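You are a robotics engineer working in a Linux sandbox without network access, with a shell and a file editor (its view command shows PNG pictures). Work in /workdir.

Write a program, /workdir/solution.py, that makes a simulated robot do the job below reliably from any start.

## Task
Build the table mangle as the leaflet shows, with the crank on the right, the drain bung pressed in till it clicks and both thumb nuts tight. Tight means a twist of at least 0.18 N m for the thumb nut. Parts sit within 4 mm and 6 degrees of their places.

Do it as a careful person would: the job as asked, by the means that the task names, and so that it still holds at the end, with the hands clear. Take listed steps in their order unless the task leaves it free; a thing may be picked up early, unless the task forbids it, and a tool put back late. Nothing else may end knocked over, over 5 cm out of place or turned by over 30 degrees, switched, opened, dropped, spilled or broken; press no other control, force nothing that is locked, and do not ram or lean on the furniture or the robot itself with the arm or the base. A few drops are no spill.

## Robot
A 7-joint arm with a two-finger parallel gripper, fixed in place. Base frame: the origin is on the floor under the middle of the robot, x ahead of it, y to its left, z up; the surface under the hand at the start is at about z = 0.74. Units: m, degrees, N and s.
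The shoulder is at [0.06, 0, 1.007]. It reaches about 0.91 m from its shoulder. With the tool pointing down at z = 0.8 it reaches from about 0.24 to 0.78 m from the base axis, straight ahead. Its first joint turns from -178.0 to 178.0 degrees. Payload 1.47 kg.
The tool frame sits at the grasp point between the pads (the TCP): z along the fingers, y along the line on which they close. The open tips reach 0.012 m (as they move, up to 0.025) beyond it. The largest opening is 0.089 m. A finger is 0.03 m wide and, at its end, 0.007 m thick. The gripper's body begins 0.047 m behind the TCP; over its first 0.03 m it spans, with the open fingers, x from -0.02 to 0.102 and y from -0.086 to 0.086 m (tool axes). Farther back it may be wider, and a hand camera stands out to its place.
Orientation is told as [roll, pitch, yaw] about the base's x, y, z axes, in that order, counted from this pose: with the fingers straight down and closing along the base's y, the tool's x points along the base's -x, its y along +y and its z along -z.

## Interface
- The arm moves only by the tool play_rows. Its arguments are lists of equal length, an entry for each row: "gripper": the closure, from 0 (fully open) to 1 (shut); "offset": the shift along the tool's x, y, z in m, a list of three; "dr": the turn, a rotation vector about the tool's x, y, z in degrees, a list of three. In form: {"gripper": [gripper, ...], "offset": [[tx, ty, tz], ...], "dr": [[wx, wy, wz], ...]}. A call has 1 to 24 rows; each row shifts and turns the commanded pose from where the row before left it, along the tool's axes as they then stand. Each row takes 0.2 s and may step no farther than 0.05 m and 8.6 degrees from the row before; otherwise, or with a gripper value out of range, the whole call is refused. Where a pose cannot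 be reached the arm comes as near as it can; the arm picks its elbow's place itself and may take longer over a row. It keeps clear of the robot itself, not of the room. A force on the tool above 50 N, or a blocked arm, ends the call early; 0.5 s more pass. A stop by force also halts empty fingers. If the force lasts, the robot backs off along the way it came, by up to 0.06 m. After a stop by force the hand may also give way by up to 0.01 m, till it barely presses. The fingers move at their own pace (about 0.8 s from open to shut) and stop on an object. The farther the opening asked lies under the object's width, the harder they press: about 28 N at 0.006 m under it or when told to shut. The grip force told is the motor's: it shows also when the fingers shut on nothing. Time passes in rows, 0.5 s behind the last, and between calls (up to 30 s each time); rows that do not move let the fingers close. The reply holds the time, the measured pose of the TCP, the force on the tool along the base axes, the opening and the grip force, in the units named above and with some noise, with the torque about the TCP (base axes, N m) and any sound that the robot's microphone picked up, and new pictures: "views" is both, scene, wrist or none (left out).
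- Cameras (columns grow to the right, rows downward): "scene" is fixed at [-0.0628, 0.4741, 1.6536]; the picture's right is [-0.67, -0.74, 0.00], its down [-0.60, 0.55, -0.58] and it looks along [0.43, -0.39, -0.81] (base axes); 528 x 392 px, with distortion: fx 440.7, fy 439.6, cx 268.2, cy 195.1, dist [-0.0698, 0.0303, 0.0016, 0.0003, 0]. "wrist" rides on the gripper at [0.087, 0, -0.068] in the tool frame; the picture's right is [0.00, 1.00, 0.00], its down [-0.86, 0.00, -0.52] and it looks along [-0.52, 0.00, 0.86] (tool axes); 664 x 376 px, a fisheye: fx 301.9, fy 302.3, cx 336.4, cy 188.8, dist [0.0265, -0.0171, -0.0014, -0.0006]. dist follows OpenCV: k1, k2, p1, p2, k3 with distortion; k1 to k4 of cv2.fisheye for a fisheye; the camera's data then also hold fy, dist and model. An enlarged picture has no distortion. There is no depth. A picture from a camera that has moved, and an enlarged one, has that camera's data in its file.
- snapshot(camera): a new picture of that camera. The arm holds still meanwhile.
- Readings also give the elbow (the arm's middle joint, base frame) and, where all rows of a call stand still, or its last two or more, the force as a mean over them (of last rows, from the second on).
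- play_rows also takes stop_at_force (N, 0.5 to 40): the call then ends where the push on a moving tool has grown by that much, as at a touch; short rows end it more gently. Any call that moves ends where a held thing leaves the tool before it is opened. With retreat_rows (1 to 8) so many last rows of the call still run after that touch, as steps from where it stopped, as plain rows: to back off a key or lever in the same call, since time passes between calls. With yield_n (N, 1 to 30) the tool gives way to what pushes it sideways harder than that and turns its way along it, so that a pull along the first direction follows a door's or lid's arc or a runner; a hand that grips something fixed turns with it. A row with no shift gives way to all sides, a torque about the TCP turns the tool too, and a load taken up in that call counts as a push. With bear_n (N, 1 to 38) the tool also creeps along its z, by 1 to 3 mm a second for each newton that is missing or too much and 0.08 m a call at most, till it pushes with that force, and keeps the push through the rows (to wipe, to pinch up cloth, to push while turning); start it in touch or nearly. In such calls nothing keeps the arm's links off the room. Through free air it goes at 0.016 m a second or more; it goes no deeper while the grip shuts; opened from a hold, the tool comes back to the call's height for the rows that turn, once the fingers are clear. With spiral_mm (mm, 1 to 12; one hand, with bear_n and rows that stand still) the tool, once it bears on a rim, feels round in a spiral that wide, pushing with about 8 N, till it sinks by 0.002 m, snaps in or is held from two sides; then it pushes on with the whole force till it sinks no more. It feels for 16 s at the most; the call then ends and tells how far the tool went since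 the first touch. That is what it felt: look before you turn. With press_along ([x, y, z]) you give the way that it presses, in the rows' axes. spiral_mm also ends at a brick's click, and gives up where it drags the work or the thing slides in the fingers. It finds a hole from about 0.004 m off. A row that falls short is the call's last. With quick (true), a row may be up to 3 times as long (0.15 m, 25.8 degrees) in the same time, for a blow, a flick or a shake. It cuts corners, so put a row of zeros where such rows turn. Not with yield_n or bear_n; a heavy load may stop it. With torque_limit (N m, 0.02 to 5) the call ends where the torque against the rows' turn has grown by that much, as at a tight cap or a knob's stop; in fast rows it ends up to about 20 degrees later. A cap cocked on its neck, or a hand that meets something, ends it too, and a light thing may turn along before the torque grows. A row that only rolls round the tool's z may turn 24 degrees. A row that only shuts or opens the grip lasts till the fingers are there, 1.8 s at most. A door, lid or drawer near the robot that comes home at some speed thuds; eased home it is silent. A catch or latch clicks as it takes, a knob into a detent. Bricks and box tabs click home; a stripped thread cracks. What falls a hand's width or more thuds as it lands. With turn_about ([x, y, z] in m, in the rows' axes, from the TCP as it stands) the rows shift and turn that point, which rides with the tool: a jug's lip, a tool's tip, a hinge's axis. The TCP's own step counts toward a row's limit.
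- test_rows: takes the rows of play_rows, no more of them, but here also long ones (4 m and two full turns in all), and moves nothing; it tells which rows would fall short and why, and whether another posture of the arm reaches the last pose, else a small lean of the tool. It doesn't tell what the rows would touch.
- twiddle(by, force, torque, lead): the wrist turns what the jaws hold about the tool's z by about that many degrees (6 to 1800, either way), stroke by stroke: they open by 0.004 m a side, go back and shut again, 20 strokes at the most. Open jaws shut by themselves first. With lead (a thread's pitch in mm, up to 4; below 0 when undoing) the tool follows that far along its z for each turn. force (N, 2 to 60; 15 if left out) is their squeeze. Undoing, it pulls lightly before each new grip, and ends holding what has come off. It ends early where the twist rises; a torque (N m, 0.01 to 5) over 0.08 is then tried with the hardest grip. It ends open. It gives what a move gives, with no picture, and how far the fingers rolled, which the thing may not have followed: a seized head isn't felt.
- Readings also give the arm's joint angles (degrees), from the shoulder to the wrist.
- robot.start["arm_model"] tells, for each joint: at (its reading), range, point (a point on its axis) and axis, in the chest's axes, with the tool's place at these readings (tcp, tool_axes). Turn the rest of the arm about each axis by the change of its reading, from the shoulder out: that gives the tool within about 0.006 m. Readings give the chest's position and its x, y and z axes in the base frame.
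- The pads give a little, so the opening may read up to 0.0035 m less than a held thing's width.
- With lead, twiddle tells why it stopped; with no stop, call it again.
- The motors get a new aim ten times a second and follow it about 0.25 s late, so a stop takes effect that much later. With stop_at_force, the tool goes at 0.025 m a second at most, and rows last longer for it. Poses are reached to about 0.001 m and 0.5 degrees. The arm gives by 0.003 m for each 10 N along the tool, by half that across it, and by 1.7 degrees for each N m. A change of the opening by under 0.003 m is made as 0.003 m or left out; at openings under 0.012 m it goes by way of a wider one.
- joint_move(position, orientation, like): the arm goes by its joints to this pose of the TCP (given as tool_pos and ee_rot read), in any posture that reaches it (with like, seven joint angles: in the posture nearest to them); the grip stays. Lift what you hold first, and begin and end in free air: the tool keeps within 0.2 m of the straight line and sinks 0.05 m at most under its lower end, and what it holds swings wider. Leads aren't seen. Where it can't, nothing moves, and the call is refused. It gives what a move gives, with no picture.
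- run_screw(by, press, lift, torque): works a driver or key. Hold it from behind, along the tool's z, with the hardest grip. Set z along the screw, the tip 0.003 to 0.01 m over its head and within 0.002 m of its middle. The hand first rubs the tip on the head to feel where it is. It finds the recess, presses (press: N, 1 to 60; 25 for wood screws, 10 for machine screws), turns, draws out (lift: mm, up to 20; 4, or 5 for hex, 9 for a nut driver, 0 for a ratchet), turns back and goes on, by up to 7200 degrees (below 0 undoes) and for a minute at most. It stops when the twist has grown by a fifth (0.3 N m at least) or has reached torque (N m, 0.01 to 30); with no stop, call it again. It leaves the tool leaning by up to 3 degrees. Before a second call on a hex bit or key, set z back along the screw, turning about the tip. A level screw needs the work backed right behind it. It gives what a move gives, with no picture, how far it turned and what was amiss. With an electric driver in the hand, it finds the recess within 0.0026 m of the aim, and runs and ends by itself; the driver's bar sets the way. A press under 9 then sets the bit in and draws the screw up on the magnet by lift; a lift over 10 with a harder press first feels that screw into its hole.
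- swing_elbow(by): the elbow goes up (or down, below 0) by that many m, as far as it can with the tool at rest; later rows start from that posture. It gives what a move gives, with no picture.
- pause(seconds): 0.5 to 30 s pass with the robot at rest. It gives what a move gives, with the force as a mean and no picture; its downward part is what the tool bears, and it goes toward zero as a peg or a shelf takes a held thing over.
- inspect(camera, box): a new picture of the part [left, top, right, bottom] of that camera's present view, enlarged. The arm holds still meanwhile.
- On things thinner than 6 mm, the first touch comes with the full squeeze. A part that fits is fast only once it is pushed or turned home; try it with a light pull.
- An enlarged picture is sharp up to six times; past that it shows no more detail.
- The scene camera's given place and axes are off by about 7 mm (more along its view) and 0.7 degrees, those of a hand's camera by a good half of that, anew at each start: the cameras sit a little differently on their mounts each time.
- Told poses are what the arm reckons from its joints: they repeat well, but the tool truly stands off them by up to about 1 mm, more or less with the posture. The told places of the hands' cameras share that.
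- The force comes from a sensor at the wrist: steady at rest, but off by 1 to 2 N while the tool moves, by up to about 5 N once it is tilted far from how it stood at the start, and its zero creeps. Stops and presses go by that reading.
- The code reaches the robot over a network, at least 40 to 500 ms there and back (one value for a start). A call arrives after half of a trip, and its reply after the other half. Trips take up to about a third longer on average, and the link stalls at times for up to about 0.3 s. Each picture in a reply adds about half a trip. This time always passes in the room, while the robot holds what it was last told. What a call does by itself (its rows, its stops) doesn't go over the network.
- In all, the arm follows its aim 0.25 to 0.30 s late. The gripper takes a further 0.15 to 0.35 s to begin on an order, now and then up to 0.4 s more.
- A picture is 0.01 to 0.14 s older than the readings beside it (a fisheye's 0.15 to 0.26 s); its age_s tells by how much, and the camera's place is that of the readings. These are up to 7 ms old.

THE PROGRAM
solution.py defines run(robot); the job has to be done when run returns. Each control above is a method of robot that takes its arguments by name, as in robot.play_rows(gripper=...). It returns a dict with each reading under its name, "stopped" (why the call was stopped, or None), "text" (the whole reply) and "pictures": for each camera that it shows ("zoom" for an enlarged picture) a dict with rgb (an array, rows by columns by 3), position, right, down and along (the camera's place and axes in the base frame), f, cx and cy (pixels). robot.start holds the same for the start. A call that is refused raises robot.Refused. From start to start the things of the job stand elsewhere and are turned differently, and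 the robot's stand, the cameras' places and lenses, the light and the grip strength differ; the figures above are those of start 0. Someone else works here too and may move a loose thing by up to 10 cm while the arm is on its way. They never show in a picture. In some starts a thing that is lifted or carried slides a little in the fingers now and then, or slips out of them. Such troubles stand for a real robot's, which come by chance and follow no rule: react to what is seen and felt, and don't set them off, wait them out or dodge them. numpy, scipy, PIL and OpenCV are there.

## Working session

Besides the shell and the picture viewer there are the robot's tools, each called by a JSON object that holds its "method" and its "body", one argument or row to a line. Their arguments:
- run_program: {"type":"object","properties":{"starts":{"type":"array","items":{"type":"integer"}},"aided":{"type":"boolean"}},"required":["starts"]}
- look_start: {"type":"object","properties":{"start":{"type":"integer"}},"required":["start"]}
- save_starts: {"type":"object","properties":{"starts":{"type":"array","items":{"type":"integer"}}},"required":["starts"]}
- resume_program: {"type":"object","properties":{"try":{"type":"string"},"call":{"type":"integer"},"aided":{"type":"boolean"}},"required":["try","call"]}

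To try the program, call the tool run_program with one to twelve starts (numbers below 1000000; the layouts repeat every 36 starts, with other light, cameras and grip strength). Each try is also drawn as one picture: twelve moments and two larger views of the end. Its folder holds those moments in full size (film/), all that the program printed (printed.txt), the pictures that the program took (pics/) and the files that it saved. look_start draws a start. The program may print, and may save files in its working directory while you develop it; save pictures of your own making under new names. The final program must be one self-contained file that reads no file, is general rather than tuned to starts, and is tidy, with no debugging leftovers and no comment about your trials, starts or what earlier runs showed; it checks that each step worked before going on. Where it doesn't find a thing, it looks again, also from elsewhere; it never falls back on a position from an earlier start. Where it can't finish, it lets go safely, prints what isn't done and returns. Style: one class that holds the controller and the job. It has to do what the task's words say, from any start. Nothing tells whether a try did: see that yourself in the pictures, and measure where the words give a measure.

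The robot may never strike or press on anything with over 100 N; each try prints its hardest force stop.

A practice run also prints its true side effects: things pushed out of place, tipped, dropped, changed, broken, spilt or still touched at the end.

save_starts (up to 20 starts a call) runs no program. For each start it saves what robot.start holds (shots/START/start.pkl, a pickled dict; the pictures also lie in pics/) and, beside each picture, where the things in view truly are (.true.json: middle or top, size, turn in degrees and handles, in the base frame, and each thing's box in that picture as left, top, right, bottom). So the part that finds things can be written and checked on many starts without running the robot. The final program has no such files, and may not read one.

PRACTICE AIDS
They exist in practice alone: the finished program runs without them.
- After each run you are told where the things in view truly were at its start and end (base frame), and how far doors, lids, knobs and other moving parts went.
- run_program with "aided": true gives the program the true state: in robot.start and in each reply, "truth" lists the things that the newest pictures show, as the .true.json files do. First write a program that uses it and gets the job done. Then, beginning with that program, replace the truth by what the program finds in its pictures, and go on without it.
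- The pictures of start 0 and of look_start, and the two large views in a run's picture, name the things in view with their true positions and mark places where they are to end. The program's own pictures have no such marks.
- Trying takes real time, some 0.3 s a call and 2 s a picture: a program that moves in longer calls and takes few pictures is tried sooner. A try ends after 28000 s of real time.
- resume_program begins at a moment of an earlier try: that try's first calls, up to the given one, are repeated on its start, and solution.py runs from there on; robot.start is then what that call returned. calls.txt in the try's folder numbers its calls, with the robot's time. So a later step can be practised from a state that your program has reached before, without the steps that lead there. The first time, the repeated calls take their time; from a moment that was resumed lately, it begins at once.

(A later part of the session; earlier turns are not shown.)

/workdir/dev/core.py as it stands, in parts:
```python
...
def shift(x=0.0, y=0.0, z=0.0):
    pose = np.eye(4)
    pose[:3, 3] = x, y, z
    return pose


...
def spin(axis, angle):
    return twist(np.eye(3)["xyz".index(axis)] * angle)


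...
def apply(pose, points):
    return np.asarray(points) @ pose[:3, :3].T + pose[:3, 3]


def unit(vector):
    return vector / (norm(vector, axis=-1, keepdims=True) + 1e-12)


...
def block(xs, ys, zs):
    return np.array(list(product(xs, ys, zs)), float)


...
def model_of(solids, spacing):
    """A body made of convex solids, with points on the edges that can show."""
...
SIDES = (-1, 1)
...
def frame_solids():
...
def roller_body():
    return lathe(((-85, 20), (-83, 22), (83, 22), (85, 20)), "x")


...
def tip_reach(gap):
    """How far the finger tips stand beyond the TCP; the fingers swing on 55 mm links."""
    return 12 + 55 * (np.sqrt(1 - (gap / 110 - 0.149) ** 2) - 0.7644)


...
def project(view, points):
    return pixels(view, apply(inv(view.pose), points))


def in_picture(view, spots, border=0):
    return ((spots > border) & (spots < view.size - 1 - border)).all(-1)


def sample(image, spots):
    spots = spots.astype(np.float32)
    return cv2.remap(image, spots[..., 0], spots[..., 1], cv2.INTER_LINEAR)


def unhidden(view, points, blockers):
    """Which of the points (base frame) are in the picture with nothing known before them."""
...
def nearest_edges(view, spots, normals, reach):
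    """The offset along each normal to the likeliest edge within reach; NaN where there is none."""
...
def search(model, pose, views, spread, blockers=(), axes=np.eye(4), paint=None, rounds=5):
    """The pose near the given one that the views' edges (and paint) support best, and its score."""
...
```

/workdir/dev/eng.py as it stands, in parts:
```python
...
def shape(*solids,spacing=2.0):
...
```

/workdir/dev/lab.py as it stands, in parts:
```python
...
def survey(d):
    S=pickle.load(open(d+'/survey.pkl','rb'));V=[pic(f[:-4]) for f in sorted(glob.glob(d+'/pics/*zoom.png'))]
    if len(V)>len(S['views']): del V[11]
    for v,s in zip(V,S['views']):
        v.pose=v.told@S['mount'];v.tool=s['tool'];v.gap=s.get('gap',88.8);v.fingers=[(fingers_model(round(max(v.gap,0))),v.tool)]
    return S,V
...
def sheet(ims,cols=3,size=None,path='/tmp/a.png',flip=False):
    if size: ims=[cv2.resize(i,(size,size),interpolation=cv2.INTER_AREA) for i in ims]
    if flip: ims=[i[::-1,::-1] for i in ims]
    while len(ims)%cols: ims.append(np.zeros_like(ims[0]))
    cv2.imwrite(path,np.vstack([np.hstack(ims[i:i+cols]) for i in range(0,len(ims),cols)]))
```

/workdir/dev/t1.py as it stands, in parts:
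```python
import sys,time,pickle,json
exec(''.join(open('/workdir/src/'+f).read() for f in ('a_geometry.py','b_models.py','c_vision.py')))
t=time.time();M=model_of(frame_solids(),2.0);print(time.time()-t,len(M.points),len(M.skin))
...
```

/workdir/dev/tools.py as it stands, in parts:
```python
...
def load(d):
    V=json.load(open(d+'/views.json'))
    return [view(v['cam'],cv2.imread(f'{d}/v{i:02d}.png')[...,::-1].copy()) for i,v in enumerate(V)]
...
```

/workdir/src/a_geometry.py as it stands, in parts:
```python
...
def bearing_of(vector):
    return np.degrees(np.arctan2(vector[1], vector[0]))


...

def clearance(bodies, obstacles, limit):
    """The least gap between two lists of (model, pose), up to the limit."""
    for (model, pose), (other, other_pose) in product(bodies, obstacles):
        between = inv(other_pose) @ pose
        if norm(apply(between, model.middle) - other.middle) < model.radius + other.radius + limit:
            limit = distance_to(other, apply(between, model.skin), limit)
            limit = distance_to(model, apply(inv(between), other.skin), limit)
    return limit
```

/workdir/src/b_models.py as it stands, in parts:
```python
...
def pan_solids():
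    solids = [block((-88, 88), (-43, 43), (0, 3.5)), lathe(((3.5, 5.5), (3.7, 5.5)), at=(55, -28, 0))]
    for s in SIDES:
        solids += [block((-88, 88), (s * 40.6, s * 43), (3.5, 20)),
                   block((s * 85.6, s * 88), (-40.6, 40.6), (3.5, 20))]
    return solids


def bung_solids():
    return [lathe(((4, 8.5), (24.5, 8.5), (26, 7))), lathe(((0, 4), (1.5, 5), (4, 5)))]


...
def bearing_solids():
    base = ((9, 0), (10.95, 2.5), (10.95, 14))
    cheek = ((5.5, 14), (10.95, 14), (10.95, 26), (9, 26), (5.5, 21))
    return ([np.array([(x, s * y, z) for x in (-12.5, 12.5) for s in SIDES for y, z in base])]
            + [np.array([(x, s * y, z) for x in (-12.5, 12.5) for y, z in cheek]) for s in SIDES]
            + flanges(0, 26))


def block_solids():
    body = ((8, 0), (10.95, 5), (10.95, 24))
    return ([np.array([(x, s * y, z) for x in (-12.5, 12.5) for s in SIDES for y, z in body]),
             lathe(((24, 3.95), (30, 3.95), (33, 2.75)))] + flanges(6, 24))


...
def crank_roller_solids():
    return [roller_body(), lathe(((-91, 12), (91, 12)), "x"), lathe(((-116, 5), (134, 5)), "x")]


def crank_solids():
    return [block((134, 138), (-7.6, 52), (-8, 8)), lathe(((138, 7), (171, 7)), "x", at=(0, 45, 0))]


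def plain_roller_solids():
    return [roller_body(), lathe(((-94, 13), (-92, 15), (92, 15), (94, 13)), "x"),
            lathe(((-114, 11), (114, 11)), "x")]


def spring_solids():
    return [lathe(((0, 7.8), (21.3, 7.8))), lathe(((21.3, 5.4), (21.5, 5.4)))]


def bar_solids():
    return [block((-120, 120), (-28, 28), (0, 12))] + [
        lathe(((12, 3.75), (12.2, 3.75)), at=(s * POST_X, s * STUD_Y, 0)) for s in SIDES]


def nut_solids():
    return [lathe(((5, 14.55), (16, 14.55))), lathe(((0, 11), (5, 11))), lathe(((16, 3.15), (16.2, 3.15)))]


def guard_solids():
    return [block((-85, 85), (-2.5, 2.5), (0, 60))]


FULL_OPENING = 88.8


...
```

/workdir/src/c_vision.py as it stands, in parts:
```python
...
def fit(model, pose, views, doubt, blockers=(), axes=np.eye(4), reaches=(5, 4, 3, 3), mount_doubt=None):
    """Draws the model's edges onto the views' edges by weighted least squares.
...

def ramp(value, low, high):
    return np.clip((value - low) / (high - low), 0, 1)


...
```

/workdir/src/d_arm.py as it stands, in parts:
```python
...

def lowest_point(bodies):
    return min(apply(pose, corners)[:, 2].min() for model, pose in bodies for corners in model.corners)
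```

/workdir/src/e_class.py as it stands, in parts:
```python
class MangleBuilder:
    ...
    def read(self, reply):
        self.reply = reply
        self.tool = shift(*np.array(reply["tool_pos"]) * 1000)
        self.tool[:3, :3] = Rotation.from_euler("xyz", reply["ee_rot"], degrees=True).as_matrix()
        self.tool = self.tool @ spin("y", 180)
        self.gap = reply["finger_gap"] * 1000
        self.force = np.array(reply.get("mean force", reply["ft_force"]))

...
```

View /tmp/b.png

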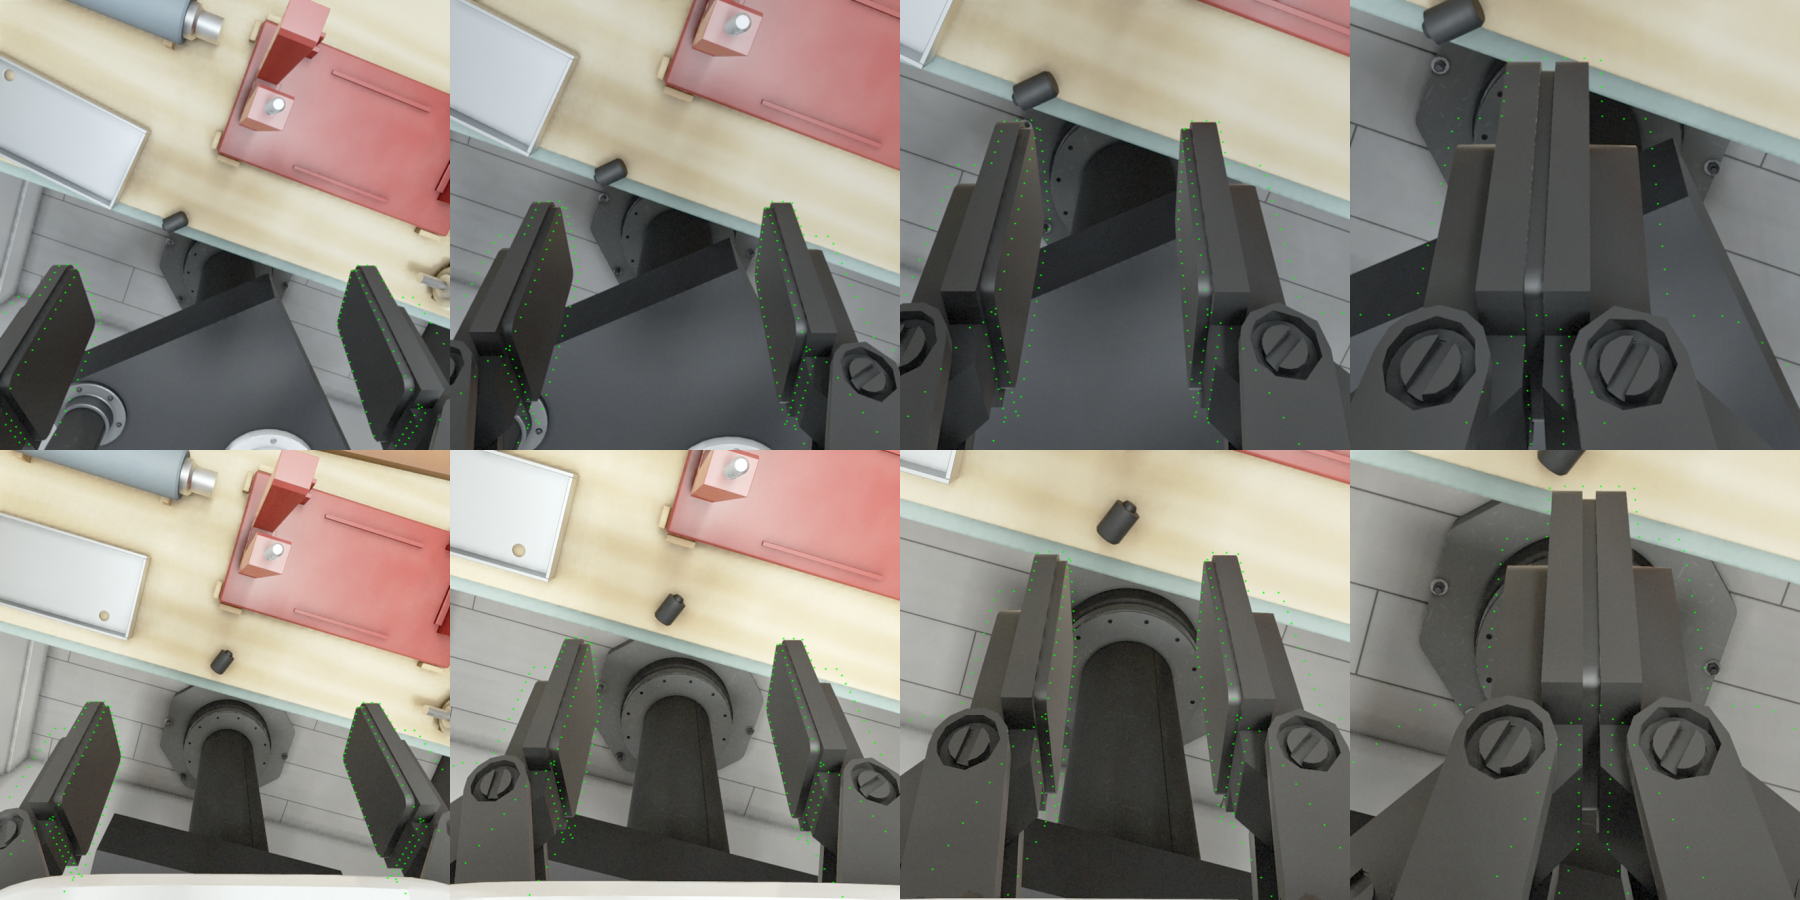

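```bash
cd /workdir/dev; cat > t2.py <<'EOF'
from lab import *
from scipy.optimize import least_squares
D=[survey(d) for d in sorted(glob.glob('/workdir/runs/011*')) if d[-2:] not in ('t8','11','33')]+[survey(d) for d in sorted(glob.glob('/workdir/runs/011*')) if d[-2:] in ('t8','11','33')]
names='px pt tz bx bt bz qx qz q0'.split()
def segs(p):
    px,pt,tz,bx,bt,bz,qx,qz,q0=p
    return [((px,2.7,tz),(px,pt-.7,tz),8),((px,pt,-1),(px,pt,-12),14),((bx,pt+2,-bz),(bx,bt-.7,-bz),6),((bx,bt,-bz-1),(bx,bt,-bz-12),12),((-10,q0,-qz),(10,q0,-qz),14),((-qx,q0,-6),(-qx,q0,-30),14),((px,pt,-22),(px,pt,-36),8)]
def pts(p,v,off):
    P=[];T=[];K=[]
    for s in (-1,1):
        for k,(a,b,n) in enumerate(segs(p)):
            if v.gap<40 and k in(4,5): continue
            if v.gap>40 and k in(2,3): continue
            q=np.linspace(a,b,n);d=np.tile(unit(np.array(b)-a),(n,1))
            P.append((q+[0,max(v.gap,0)/2,tip_reach(max(v.gap,0))])*[1,s,1]+off);T.append(d*[1,s,1]);K+=[k]*n
    return apply(v.tool,np.vstack(P)),np.vstack(T)@v.tool[:3,:3].T,np.array(K)
p0=np.array([15.5,7,0,12,13,13,14.5,1,0.]);x=np.r_[p0,np.zeros(3*len(D))]
m=lambda g:model_of([b for s in SIDES for b in (block((-15.5,15.5),(s*(g/2+2),s*(g/2+7)),(tip_reach(g)-42,tip_reach(g))),block((-14.5,14.5),(s*g/2,s*(g/2+2)),(tip_reach(g)-41,tip_reach(g)-1)))],1)
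for i,(S,V) in enumerate(D):
    v=V[-3];v.fingers=[];T,sc=search(m(v.gap),v.tool,[v],(3,3,3,0,0,0),axes=v.tool);x[9+3*i:12+3*i]=(inv(v.tool)@T)[:3,3]
for reach in (16,12,8,6,4,4):
    obs=[]
    for i,(S,V) in enumerate(D):
        for v in V[-4:]:
            P,T,K=pts(x[:9],v,x[9+3*i:12+3*i]);u=project(v,P);n=unit((project(v,P+.1*T)-u)[:,::-1]*[1,-1]);o=nearest_edges(v,u,n,reach);ok=np.isfinite(o)&in_picture(v,u,5)
            obs.append((i,v,ok,(u+n*o[:,None])[ok],n[ok]))
    def res(x): return np.concatenate([((project(v,pts(x[:9],v,x[9+3*i:12+3*i])[0][ok])-u)*n).sum(1) for i,v,ok,u,n in obs]+[0.7*x[9:],0.5*(x[:9]-p0)])
    r=least_squares(res,x,loss='cauchy',f_scale=max(1,reach/5),max_nfev=8);x=r.x;print(reach,np.median(abs(r.fun)).round(2))
print(dict(zip(names,x[:9].round(2))));print(x[9:].reshape(-1,3).round(2))
print([S['mount'][:3,3].round(1) for S,V in D])
EOF
python3 t2.py; ls -d /workdir/runs/011*
```

```text
16 1.27
12 1.05
8 0.83
6 0.69
4 0.63
4 0.58
{'px': np.float64(18.28), 'pt': np.float64(6.0), 'tz': np.float64(-1.17), 'bx': np.float64(11.85), 'bt': np.float64(12.62), 'bz': np.float64(9.75), 'qx': np.float64(13.51), 'qz': np.float64(1.44), 'q0': np.float64(-0.12)}
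[[ 0.4   0.01 -0.02]
 [-0.77 -0.54  0.83]
 [ 0.28 -0.86 -0.06]
 [ 0.29  0.29  0.4 ]
 [ 0.6   0.12  0.2 ]
 [ 0.58 -0.74 -0.84]
 [-0.65 -0.51 -1.17]]
[array([ 4.4, -2.3,  3.2]), array([-1.7, -1.2, -7.8]), array([ 4.9, -3. ,  2.2]), array([ 3.9,  0.2, -5.5]), array([ 2.9,  0.8, -2.4]), array([0.5, 1. , 2.3]), array([ 2.6, -0.7, 12.6])]
/workdir/runs/011_start10
/workdir/runs/011_start11
/workdir/runs/011_start28
/workdir/runs/011_start3
/workdir/runs/011_start33
/workdir/runs/011_start8
/workdir/runs/011_start9
```

```bash
cd /workdir/dev; python3 -c "
from lab import *
out=[]
for d in ('011_start9','011_start10'):
    S,V=survey('/workdir/runs/'+d)
    out+=[V[i].rgb[...,::-1] for i in (0,5,6,8)]
sheet(out,4,490,path='/tmp/b.png',flip=True)"
```

```text
(no output)
```

View /tmp/b.png

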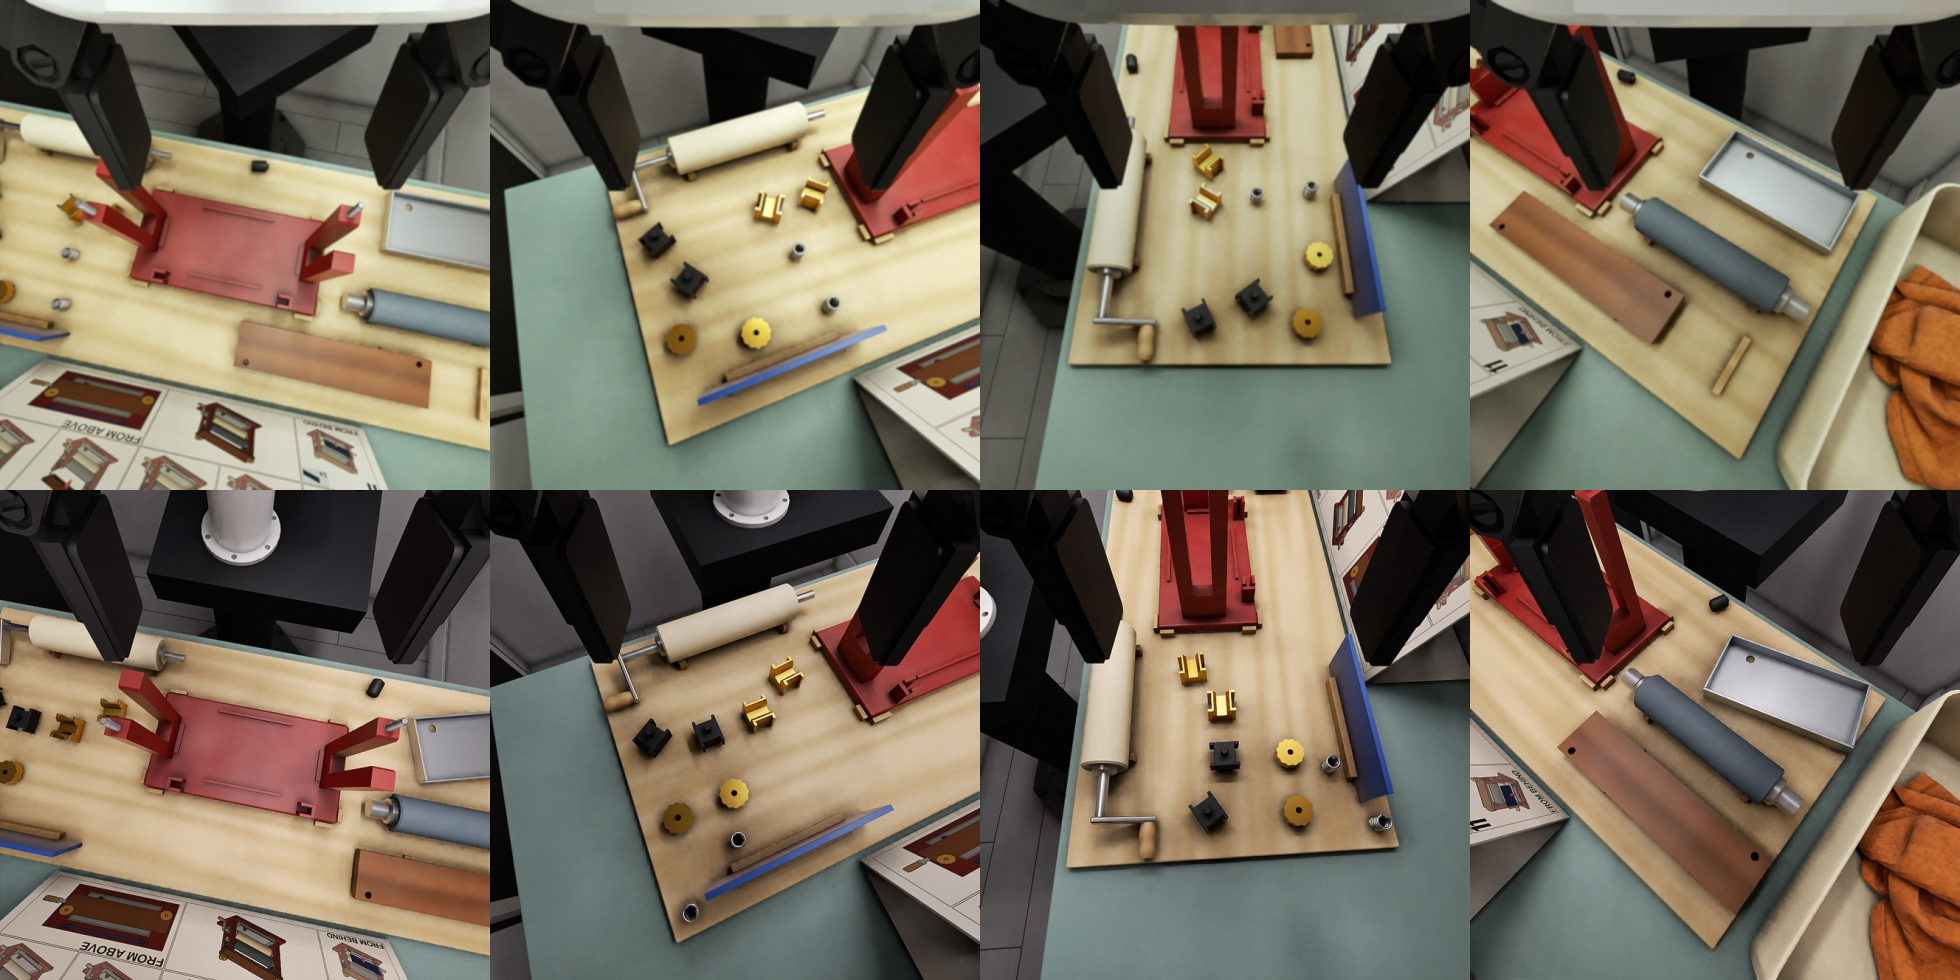

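```bash
cd /workdir/dev; cat >> lab.py <<'EOF'
NAMES={'drip pan':'pan','crank roller':'crank roller','plain roller':'plain roller','bronze bearing':'bearing','pressure block':'block','pressure spring':'spring','top bar':'bar','splash guard':'guard','thumb nut':'nut','drain bung':'bung'}
def truth(n):
    t={(x['name'],tuple(x['centre'])):x for c in ('scene','wrist') for x in json.load(open(f'/workdir/shots/{n%36}/pics/000_{c}.true.json'))['things']}
    return [dict(x,name=NAMES[x['name']],c=np.array(x['centre'])*1000) for x in t.values() if x['name'] in NAMES]
def runs(): return [(int(d.split('start')[1]),d) for d in sorted(glob.glob('/workdir/runs/01[01]_*'))]
EOF
cat > t3.py <<'EOF'
from lab import *
import matplotlib; matplotlib.use('Agg'); import matplotlib.pyplot as plt
sol=dict(pan=pan_solids,bearing=bearing_solids,block=block_solids,spring=spring_solids,bar=bar_solids,guard=guard_solids,nut=nut_solids,bung=bung_solids)
sol['crank roller']=lambda:[roller_body()];sol['plain roller']=lambda:[roller_body()]
M={k:model_of(f(),3) for k,f in sol.items()};FM=model_of(frame_solids(),3);data={}
for n,d in runs():
    S,V=survey(d);V=V[:11] if '011' in d else V
    for v in V:
        g=np.array(list(product(range(-390,391,10),range(-135,176,10),[0.])));P=apply(S['frame'],g);ok=unhidden(v,P,[(FM,S['frame'])]);t=sample(v.tone,project(v,P[ok])[None])[0]
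        warm=t[:,0]-t[:,2];good=(warm>0.15)&(abs(t[:,0]-t[:,1])<0.3)&(t[:,1]>np.percentile(t[:,1],35));ref=np.median(t[good],axis=0)
        if v is V[-1]: print(n,(np.exp(ref)-25).round(),(ref[0]-ref[1]).round(2),(ref[1]-ref[2]).round(2))
        data.setdefault('board',[]).append((t-ref)[::6])
        for x in truth(n):
            m=M[x['name']];R=spin('z',x['yaw']+(90 if 'roller' in x['name'] else 0))
            c=x['c'].copy()
            if x['name']=='crank roller': c=apply(S['frame'],[225,-105,27])
            T=shift(*c)@R@shift(*-m.middle);h=(np.vstack(m.corners).max(0)-m.middle)*(0.45 if x['name'] in('bung','spring') else 0.6)
            P=apply(T,m.middle+np.random.uniform(-1,1,(25,3))*h);ok=unhidden(v,P,[(FM,S['frame'])])
            if ok.any(): data.setdefault(x['name'],[]).append(sample(v.tone,project(v,P[ok])[None])[0]-ref)
f,ax=plt.subplots(1,3,figsize=(19,7))
for k,d in data.items():
    d=np.vstack(d);d=d[np.random.permutation(len(d))[:700]];a=d[:,0]-d[:,1];b=d[:,1]-d[:,2];L=d[:,1];c='k' if k=='board' else None
    ax[0].scatter(a,b,s=4,label=k,c=c);ax[1].scatter(b,L,s=4,c=c);ax[2].scatter(a,L,s=4,c=c)
ax[0].legend(markerscale=4);ax[0].set(xlabel='R-G',ylabel='G-B');ax[1].set(xlabel='G-B',ylabel='L');ax[2].set(xlabel='R-G',ylabel='L');[a.grid() for a in ax];plt.tight_layout();plt.savefig('/tmp/b.png',dpi=95)
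EOF
python3 t3.py
```

```text
Traceback (most recent call last):
  File "/workdir/dev/t3.py", line 2, in <module>
    import matplotlib; matplotlib.use('Agg'); import matplotlib.pyplot as plt
    ^^^^^^^^^^^^^^^^^
ModuleNotFoundError: No module named 'matplotlib'
```

View /tmp/b.png

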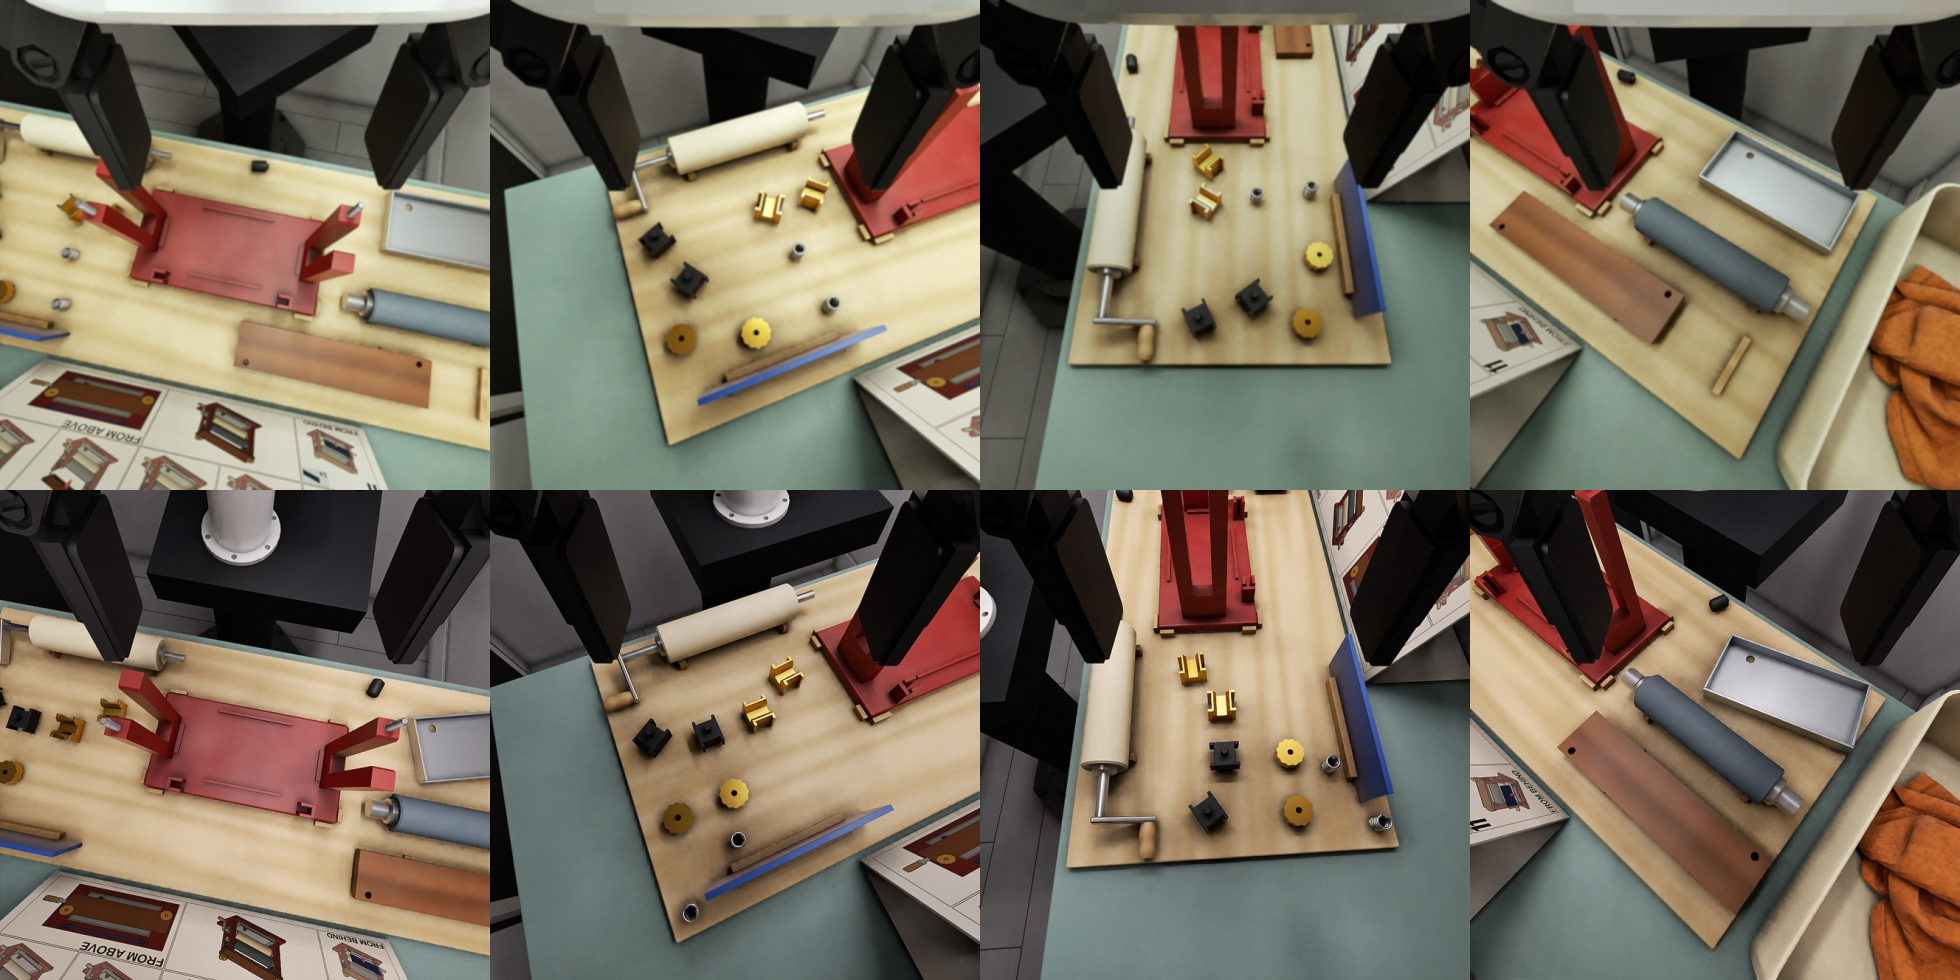

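```bash
cd /workdir/dev; python3 - <<'EOF'
s=open('t3.py').read().replace("import matplotlib; matplotlib.use('Agg'); import matplotlib.pyplot as plt\n","")
s=s[:s.index('f,ax=')]+'''
for k,d in data.items():
    d=np.vstack(d);q=lambda x:np.percentile(x,[3,15,50,85,97]).round(2)
    print(k.ljust(13),'RG',q(d[:,0]-d[:,1]),'GB',q(d[:,1]-d[:,2]),'L',q(d[:,1]))
'''
open('t3.py','w').write(s)
EOF
python3 t3.py
```

```text
16 [190. 157. 108.] 0.17 0.32
32 [213. 191. 151.] 0.1 0.21
10 [192. 163. 124.] 0.14 0.23
11 [189. 166. 132.] 0.11 0.2
28 [225. 212. 166.] 0.05 0.22
3 [163. 151. 116.] 0.06 0.22
33 [205. 184. 138.] 0.09 0.25
8 [194. 177. 135.] 0.08 0.23
9 [199. 180. 130.] 0.09 0.28
board         RG [-0.16 -0.04  0.01  0.08  0.26] GB [-0.27 -0.1  -0.    0.07  0.16] L [-0.99 -0.56 -0.08  0.06  0.12]
pan           RG [-0.13 -0.12 -0.1  -0.08 -0.06] GB [-0.28 -0.26 -0.23 -0.2  -0.15] L [-0.39 -0.25 -0.1   0.13  0.26]
crank roller  RG [-0.07 -0.06 -0.05 -0.04  0.01] GB [-0.14 -0.13 -0.11 -0.07 -0.  ] L [-0.15  0.01  0.09  0.14  0.17]
plain roller  RG [-0.21 -0.2  -0.18 -0.16 -0.15] GB [-0.32 -0.31 -0.28 -0.25 -0.23] L [-0.73 -0.6  -0.43 -0.26 -0.21]
bearing       RG [-0.06  0.01  0.21  0.34  0.42] GB [0.04 0.25 0.52 0.74 0.9 ] L [-1.42 -1.01 -0.56  0.06  0.2 ]
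block         RG [-0.11 -0.1  -0.08 -0.03  0.09] GB [-0.26 -0.23 -0.2  -0.16 -0.08] L [-1.88 -1.68 -1.4  -1.2  -1.05]
spring        RG [-0.09 -0.07 -0.03  0.03  0.07] GB [-0.23 -0.2  -0.16 -0.07  0.01] L [-2.   -1.65 -0.7  -0.26 -0.14]
bar           RG [0.12 0.17 0.24 0.3  0.33] GB [-0.08 -0.04  0.04  0.14  0.19] L [-0.84 -0.72 -0.56 -0.41 -0.27]
guard         RG [-0.46 -0.25 -0.01  0.08  0.12] GB [-0.75 -0.61 -0.34 -0.17 -0.09] L [-1.27 -1.04 -0.76 -0.56 -0.39]
nut           RG [-0.01  0.11  0.21  0.27  0.33] GB [0.06 0.42 0.57 0.65 0.77] L [-1.66 -0.98 -0.73 -0.22  0.11]
bung          RG [-0.12 -0.1  -0.07 -0.01  0.05] GB [-0.25 -0.23 -0.19 -0.13 -0.04] L [-1.77 -1.57 -1.19 -0.82 -0.65]
```

```bash
cd /workdir/src && python3 - <<'EOF'
s=open('c_vision.py').read()
s=s[:s.index('def ramp(')]+'''# Ranges of red over green, green over blue and brightness (logarithms), told from the board's wood.
PAINTS = {"red": ((0.2, 3), (-0.6, -0.08), (-3, 1)),
          "gold": ((-0.1, 0.5), (0.22, 2), (-3, 1)),
          "black": ((-0.2, 0.1), (-0.4, -0.06), (-3, -0.7)),
          "wire": ((-0.16, 0.06), (-0.35, -0.08), (-3, 1)),
          "steel": ((-0.16, -0.03), (-0.35, -0.15), (-0.7, 1)),
          "slate": ((-0.28, -0.13), (-0.4, -0.21), (-1.1, -0.05)),
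          "cream": ((-0.11, 0), (-0.18, -0.05), (-0.3, 1)),
          "copper": ((0.12, 0.42), (-0.1, 0.22), (-1.3, -0.2)),
          "blue": ((-0.8, 0.1), (-1.2, -0.33), (-2, 0.3))}
PAINT_SOFTNESS = (0.05, 0.06, 0.25)
WOOD = (0.1, 0.23)


def colours(view):
    red, green, blue = np.moveaxis(view.tone, 2, 0)
    return np.dstack([red - green, green - blue, green])


def wood_of(view):
    """The colour of the board in this view: the commonest of the bright, mildly warm ones."""
    colour = colours(view)[::4, ::4].reshape(-1, 3)
    woody = colour[(abs(colour[:, :2] - WOOD) < (0.12, 0.13)).all(1) & (colour[:, 2] > 4.5)]
    if len(woody) < 0.04 * len(colour):
        return np.array([*WOOD, 5.25])
    return np.median(woody[woody[:, 2] >= np.percentile(woody[:, 2], 35)], axis=0)


def paint_field(view, paint, blur):
    """How much each pixel looks like the given paint, from 0 to 1."""
    if (paint, blur) not in view.maps:
        if blur:
            field = cv2.GaussianBlur(paint_field(view, paint, 0), (0, 0), blur)
        else:
            colour = colours(view) - wood_of(view).astype(np.float32)
            low, high = np.array(PAINTS[paint], np.float32).T
            field = np.clip(0.5 + np.minimum(colour - low, high - colour) / PAINT_SOFTNESS, 0, 1).min(2)
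        view.maps[paint, blur] = field.astype(np.float32)
    return view.maps[paint, blur]


def paint_spots(views, kind, model_pose, grid, blockers, count):
    """The places and turns, on a level grid, where a part's outline would best fit its paint."""
    seen, painted = np.full(grid.shape[:2], 0.3), np.zeros(grid.shape[:2])
    for view in views:
        clear = unhidden(view, grid.reshape(-1, 3), blockers).reshape(seen.shape)
        seen += clear
        painted += clear * sample(paint_field(view, kind.paint, 1), project(view, grid))
    cell = norm(grid[0, 1] - grid[0, 0])
    half = abs(model_pose[:2, :3]) @ kind.size / 2 + 2
    steps = np.arange(-round(norm(half) / cell) - 4, round(norm(half) / cell) + 5) * cell
    turns = range(0, 180, 10) if half.max() > 40 else [0]
    scores = []
    for turn in turns:
        beyond = (abs(np.dstack(np.meshgrid(steps, steps)) @ spin("z", turn)[:2, :2]) - half).max(2)
        inner, ring = beyond < 0, (beyond > 3) & (beyond < 13)
        scores.append(cv2.filter2D(painted / seen, -1, inner / inner.sum() - ring / ring.sum()))
    best, spots = np.max(scores, axis=0), []
    while len(spots) < count and best.max() > 0.12:
        cell_index = np.unravel_index(best.argmax(), best.shape)
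        spots.append((grid[cell_index], turns[np.argmax(scores, axis=0)[cell_index]]))
        best[norm(grid - grid[cell_index], axis=2) < 20 + half.max() / 2] = 0
    return spots

'''
open('c_vision.py','w').write(s)
s=open('b_models.py').read()
s=s.replace('''FULL_OPENING = 88.8
''','''def kit():
    """What is known of each kind of part.

    size: of its painted body. period: the turn about its z that leaves it the same (0: any).
    rests: the ways it lies, the usual one first. slack: how much higher and more tilted it may lie.
    """
    def kind(solids, paint, count, size, period, rests, slack=(0, 0, 0)):
        model = model_of(solids, 0.7 if max(size) < 40 else 2)
        rests = [shift(*-apply(rest, model.middle)[:2], -lowest_point([(model, rest)])) @ rest for rest in rests]
        return Record(model=model, paint=paint, count=count, size=np.array(size), period=period, rests=rests,
                      slack=slack, small=max(size) < 40)

    upright, on_side, on_end, upturned = np.eye(4), spin("x", 90), spin("y", 90), spin("x", 180)
    kinds = {
        "pan": kind(pan_solids(), "steel", 1, (176, 86, 20), 360, [upright], (2, 2, 2)),
        "bung": kind(bung_solids(), "black", 1, (17, 17, 26), 0, [upright, on_end, upturned]),
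        "bearing": kind(bearing_solids(), "gold", 2, (25, 28, 26), 180, [upright, on_end, on_side, upturned]),
        "crank roller": kind(crank_roller_solids() + crank_solids(), "cream", 1, (170, 44, 44), 360,
                             [spin("x", -19), spin("x", -161)], (6, 8, 2)),
        "plain roller": kind(plain_roller_solids(), "slate", 1, (170, 44, 44), 180, [upright], (7, 0, 2)),
        "block": kind(block_solids(), "black", 2, (25, 28, 30), 180, [upright, on_end, on_side, upturned]),
        "spring": kind(spring_solids(), "wire", 2, (16, 16, 21), 0, [upright, on_end]),
        "bar": kind(bar_solids(), "copper", 1, (240, 56, 12), 180, [upright], (9, 3, 4)),
        "nut": kind(nut_solids(), "gold", 2, (29, 29, 16), 0, [upright, upturned, on_end]),
        "guard": kind(guard_solids(), "blue", 1, (170, 5, 60), 180, [upright, on_side], (2, 5, 1))}
    for name, entry in kinds.items():
        entry.name = name
    return kinds


FULL_OPENING = 88.8
''')
open('b_models.py','w').write(s)
s=open('d_arm.py').read()
i=s.index('\n\ndef lowest_point');t=s[i:];s=s[:i]+'\n';open('d_arm.py','w').write(s)
a=open('a_geometry.py').read().replace('\n\ndef clearance(',t.rstrip()+'\n\n\ndef clearance(');open('a_geometry.py','w').write(a)
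EOF
cat > /workdir/dev/t4.py <<'EOF'
from lab import *
K=kit();FM=model_of(frame_solids(),2)
def turns_for(kind,rest,turn):
    if not kind.small: return [turn,turn+180] if kind.period==360 else [turn]
    if abs(rest[2,2])>0.9: return range(0,kind.period or 1,30)
    return range(0,360,30)
def detect(views,F):
    grid=apply(F,np.dstack([*np.meshgrid(np.arange(-440,441,3.),np.arange(-180,221,3.)),np.zeros((134,294))]))
    out=[];bl=[(FM,F)]
    for kind in K.values():
        rests=kind.rests[:2] if kind.name in('bung','crank roller') else kind.rests[:1]
        mid=apply(rests[0],kind.model.middle)[2]
        for spot,turn in paint_spots(views,kind,rests[0],grid+[0,0,mid],bl,kind.count+(3 if kind.small else 1)):
            vs=sorted(views,key=lambda v:-unhidden(v,spot+block((-9,9),(-9,9),[0]),bl).sum()+norm(project(v,spot)/v.size-0.5))[:3]
            G=[]
            for rest in rests:
                for t in turns_for(kind,rest,turn):
                    ax=spin('z',bearing_of(F[:3,0])+t);T=shift(spot[0],spot[1],F[2,3]+kind.slack[0]/2)@ax@rest
                    sp=(7,7,0,0,0,18) if kind.small else (35 if 'crank' in kind.name else 15,15,kind.slack[0]/2,*kind.slack[1:],7)
                    G.append((*search(kind.model,T,vs,sp,bl,ax,kind.paint,rounds=3 if kind.small else 7),ax))
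            T,sc,ax=max(G,key=lambda g:g[1])
            T,sc=search(kind.model,T,vs,(2,2,0,0,0,5 if kind.small else 1),bl,ax,kind.paint,rounds=3)
            r=fit(kind.model,T,vs,(3,3,0.3+kind.slack[0],*kind.slack[1:],5),bl,ax)
            out.append((kind,r.pose,sc,r.support))
    return out
for n,d in runs():
    S,V=survey(d);V=V[:9]if '011' in d else V[:8];V=V[:-3]+V[-1:]+[V[-3]];t=time.time();out=detect(V,S['frame']);tr=truth(n);line=[];hit=set()
    for kind,T,sc,su in out:
        c=apply(T,kind.model.middle);m=[(norm(x['c']-c),i) for i,x in enumerate(tr) if x['name']==kind.name];e,i=min(m)
        if e<8: hit.add(i)
        line.append(f"{'' if e<8 else '!'}{kind.name[:3]} {sc:.2f}/{su:.2f}"+(f" e{e:.0f}" if 2.5<e<30 else ''))
    print(n,round(time.time()-t),'MISS',[x['name'] for i,x in enumerate(tr) if i not in hit],' '.join(line))
EOF
cd /workdir/dev; python3 t4.py; python3 t1.py | awk '{print $2,$3}' | sort | head -3
```

```text
16 15 MISS ['spring', 'spring'] pan 1.18/0.85 !pan 0.70/0.19 !bun 1.33/0.53 !bun 1.30/0.51 bun 0.77/0.86 !bun 1.10/0.24 bea 1.34/0.86 !bea 0.65/0.38 bea 1.18/0.85 !bea 0.53/0.35 !bea 0.21/0.30 cra 0.71/0.84 !cra 0.82/0.29 pla 0.71/0.84 !pla 0.69/0.29 blo 1.03/0.85 blo 1.02/0.87 !blo 0.34/0.35 !blo 1.07/0.21 !blo 0.45/0.38 !spr 1.33/0.49 !spr 1.25/0.47 !spr 0.84/0.50 !spr 1.05/0.12 !spr 1.05/0.37 bar 1.38/0.80 !bar 0.91/0.47 !nut 1.14/0.67 !nut 0.94/0.46 nut 1.35/0.93 nut 1.21/0.91 !nut 0.33/0.23 gua 1.18/0.87 !gua 0.92/0.62
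32 15 MISS ['spring', 'spring'] pan 1.22/0.80 !pan 0.92/0.56 e24 !bun 1.31/0.48 !bun 1.27/0.53 bun 0.69/0.92 !bun 0.58/0.37 bea 1.29/0.84 !bea 0.68/0.37 !bea 0.68/0.36 bea 1.09/0.86 !bea 0.23/0.36 cra 0.79/0.83 !cra 0.86/0.30 pla 0.78/0.88 !pla 0.76/0.42 blo 0.91/0.85 blo 0.95/0.90 !blo 0.36/0.30 !blo 0.33/0.35 !blo 1.07/0.26 !spr 1.30/0.42 !spr 1.28/0.29 !spr 0.74/0.48 !spr 1.11/0.28 !spr 1.03/0.07 bar 1.33/0.86 !bar 0.88/0.53 !nut 1.01/0.47 nut 1.42/0.93 nut 1.41/0.91 !nut 0.98/0.47 !nut 0.31/0.45 gua 1.18/0.88 !gua 0.96/0.58
10 16 MISS ['spring', 'spring'] pan 1.28/0.73 !pan 0.88/0.40 !bun 1.33/0.53 !bun 1.38/0.52 bun 0.79/0.79 !bun 0.47/0.40 bea 1.31/0.88 !bea 0.70/0.41 bea 1.18/0.86 !bea 0.62/0.34 !bea 0.20/0.41 cra 0.80/0.84 !cra 0.83/0.29 pla 0.78/0.87 !pla 0.71/0.43 blo 1.03/0.86 blo 1.08/0.87 !blo 0.51/0.28 !blo 0.40/0.39 !blo 1.05/0.20 !spr 1.25/0.46 !spr 1.37/0.41 !spr 0.62/0.45 !spr 1.16/0.40 !spr 1.10/0.46 bar 1.26/0.95 !bar 0.81/0.53 !nut 1.04/0.57 !nut 0.98/0.51 nut 1.34/0.94 nut 1.35/0.91 !nut 0.28/0.51 gua 1.36/0.86 e4 !gua 1.04/0.64
11 15 MISS ['spring', 'spring'] pan 1.30/0.70 !pan 0.77/0.18 !bun 1.37/0.42 !bun 1.37/0.57 !bun 0.70/0.50 bun 1.01/0.88 bea 1.24/0.87 !bea 0.70/0.38 !bea 0.69/0.37 bea 1.11/0.85 !bea 0.21/0.36 cra 0.82/0.79 !cra 0.73/0.74 e26 pla 0.76/0.80 !pla 0.62/0.41 blo 1.07/0.86 blo 0.98/0.78 !blo 0.33/0.33 !blo 0.29/0.26 !blo 0.89/0.22 !spr 1.38/0.35 !spr 1.33/0.43 !spr 1.13/0.38 !spr 1.09/0.40 !spr 0.97/0.19 bar 1.33/0.91 !bar 0.91/0.58 !nut 1.02/0.56 nut 1.38/0.87 nut 1.34/0.88 !nut 0.94/0.54 !nut 0.26/0.48 gua 1.17/0.85 !gua 0.91/0.54
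28 15 MISS ['spring', 'spring'] pan 1.21/0.70 !pan 0.64/0.23 !bun 1.26/0.52 !bun 1.26/0.55 bun 0.80/0.90 e3 !bun 0.97/0.25 !bea 0.66/0.34 bea 1.26/0.81 bea 1.15/0.81 !bea 0.44/0.32 !bea 0.22/0.38 cra 0.83/0.82 !cra 0.62/0.23 pla 0.65/0.88 !pla 0.50/0.36 blo 0.93/0.89 blo 0.90/0.84 !blo 0.72/0.29 !blo 0.86/0.27 !blo 0.84/0.22 !spr 1.29/0.50 !spr 1.22/0.50 !spr 1.08/0.42 !spr 1.05/0.09 !spr 1.06/0.40 bar 1.40/0.95 !bar 0.95/0.60 nut 1.40/0.90 !nut 1.17/0.55 !nut 0.91/0.44 nut 1.12/0.93 !nut 0.30/0.48 gua 1.31/0.87 !gua 0.84/0.61
3 16 MISS ['spring', 'spring'] pan 1.39/0.80 !pan 0.93/0.31 !bun 1.37/0.28 !bun 1.31/0.44 bun 0.93/0.85 !bun 0.40/0.40 bea 1.24/0.87 bea 1.34/0.86 !bea 0.72/0.41 !bea 0.67/0.38 !bea 0.22/0.25 cra 0.81/0.81 !cra 0.85/0.34 pla 0.73/0.88 !pla 0.66/0.30 blo 0.94/0.84 blo 0.93/0.83 !blo 0.38/0.26 !blo 0.68/0.29 !blo 0.29/0.34 !spr 1.37/0.34 !spr 1.28/0.43 !spr 1.14/0.37 !spr 1.13/0.36 !spr 0.74/0.24 bar 1.25/0.94 !bar 0.88/0.64 !nut 1.09/0.53 nut 1.46/0.93 !nut 1.08/0.45 nut 1.38/0.91 !nut 0.24/0.39 gua 1.36/0.88 e4 !gua 1.09/0.70
33 16 MISS ['spring', 'spring', 'bung'] pan 1.30/0.61 !pan 0.73/0.15 !bun 1.36/0.48 !bun 1.37/0.49 !bun 0.77/0.39 e12 !bun 0.92/0.22 !bea 0.69/0.42 !bea 0.64/0.35 bea 1.14/0.82 bea 1.06/0.80 !bea 0.21/0.30 cra 0.82/0.74 !cra 0.66/0.71 e27 pla 0.72/0.53 !pla 0.54/0.27 blo 1.00/0.84 blo 0.98/0.84 !blo 0.64/0.32 !blo 0.38/0.28 !blo 1.05/0.23 !spr 1.32/0.50 !spr 1.36/0.43 !spr 0.74/0.42 !spr 0.91/0.26 !spr 1.12/0.36 bar 1.41/0.90 !bar 0.94/0.57 nut 1.42/0.85 nut 1.39/0.78 !nut 1.01/0.53 !nut 0.87/0.47 !nut 0.20/0.22 gua 1.40/0.83 e6 !gua 0.97/0.60
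8 16 MISS ['spring'] pan 1.29/0.71 !pan 0.88/0.51 !bun 1.35/0.37 !bun 1.35/0.42 bun 1.06/0.88 !bun 0.50/0.36 bea 1.35/0.85 bea 1.10/0.81 !bea 0.69/0.37 !bea 0.68/0.37 !bea 0.22/0.32 cra 0.81/0.84 !cra 0.63/0.72 e29 pla 0.77/0.88 !pla 0.72/0.34 blo 1.00/0.84 blo 1.05/0.83 !blo 0.35/0.35 !blo 0.30/0.24 !blo 0.62/0.14 !spr 1.32/0.38 !spr 1.33/0.40 !spr 1.06/0.38 !spr 1.08/0.61 spr 0.99/0.78 bar 1.38/0.94 !bar 0.90/0.62 !nut 1.07/0.48 !nut 0.97/0.46 nut 1.38/0.90 nut 1.35/0.88 !nut 0.26/0.43 gua 1.22/0.88 !gua 0.88/0.59
9 16 MISS ['spring', 'spring', 'bung'] pan 1.25/0.73 !pan 0.83/0.41 !bun 1.27/0.41 !bun 1.33/0.45 !bun 0.74/0.41 e12 !bun 1.00/0.28 !bea 0.66/0.34 !bea 0.73/0.34 bea 1.20/0.78 bea 1.01/0.77 !bea 0.27/0.31 cra 0.85/0.72 !cra 0.59/0.20 pla 0.70/0.58 e4 !pla 0.59/0.27 blo 0.87/0.79 blo 0.80/0.75 !blo 0.98/0.18 !blo 0.87/0.20 !blo 0.72/0.25 !spr 1.33/0.31 !spr 1.34/0.44 !spr 1.06/0.16 !spr 1.13/0.35 !spr 1.00/0.31 bar 1.32/0.81 !bar 0.88/0.44 nut 1.43/0.82 nut 1.46/0.78 !nut 1.14/0.52 !nut 0.92/0.57 !nut 0.30/0.32 gua 1.30/0.77 e3 !gua 0.79/0.56
0.76 0.75
0.77 0.72
0.8 0.87
```

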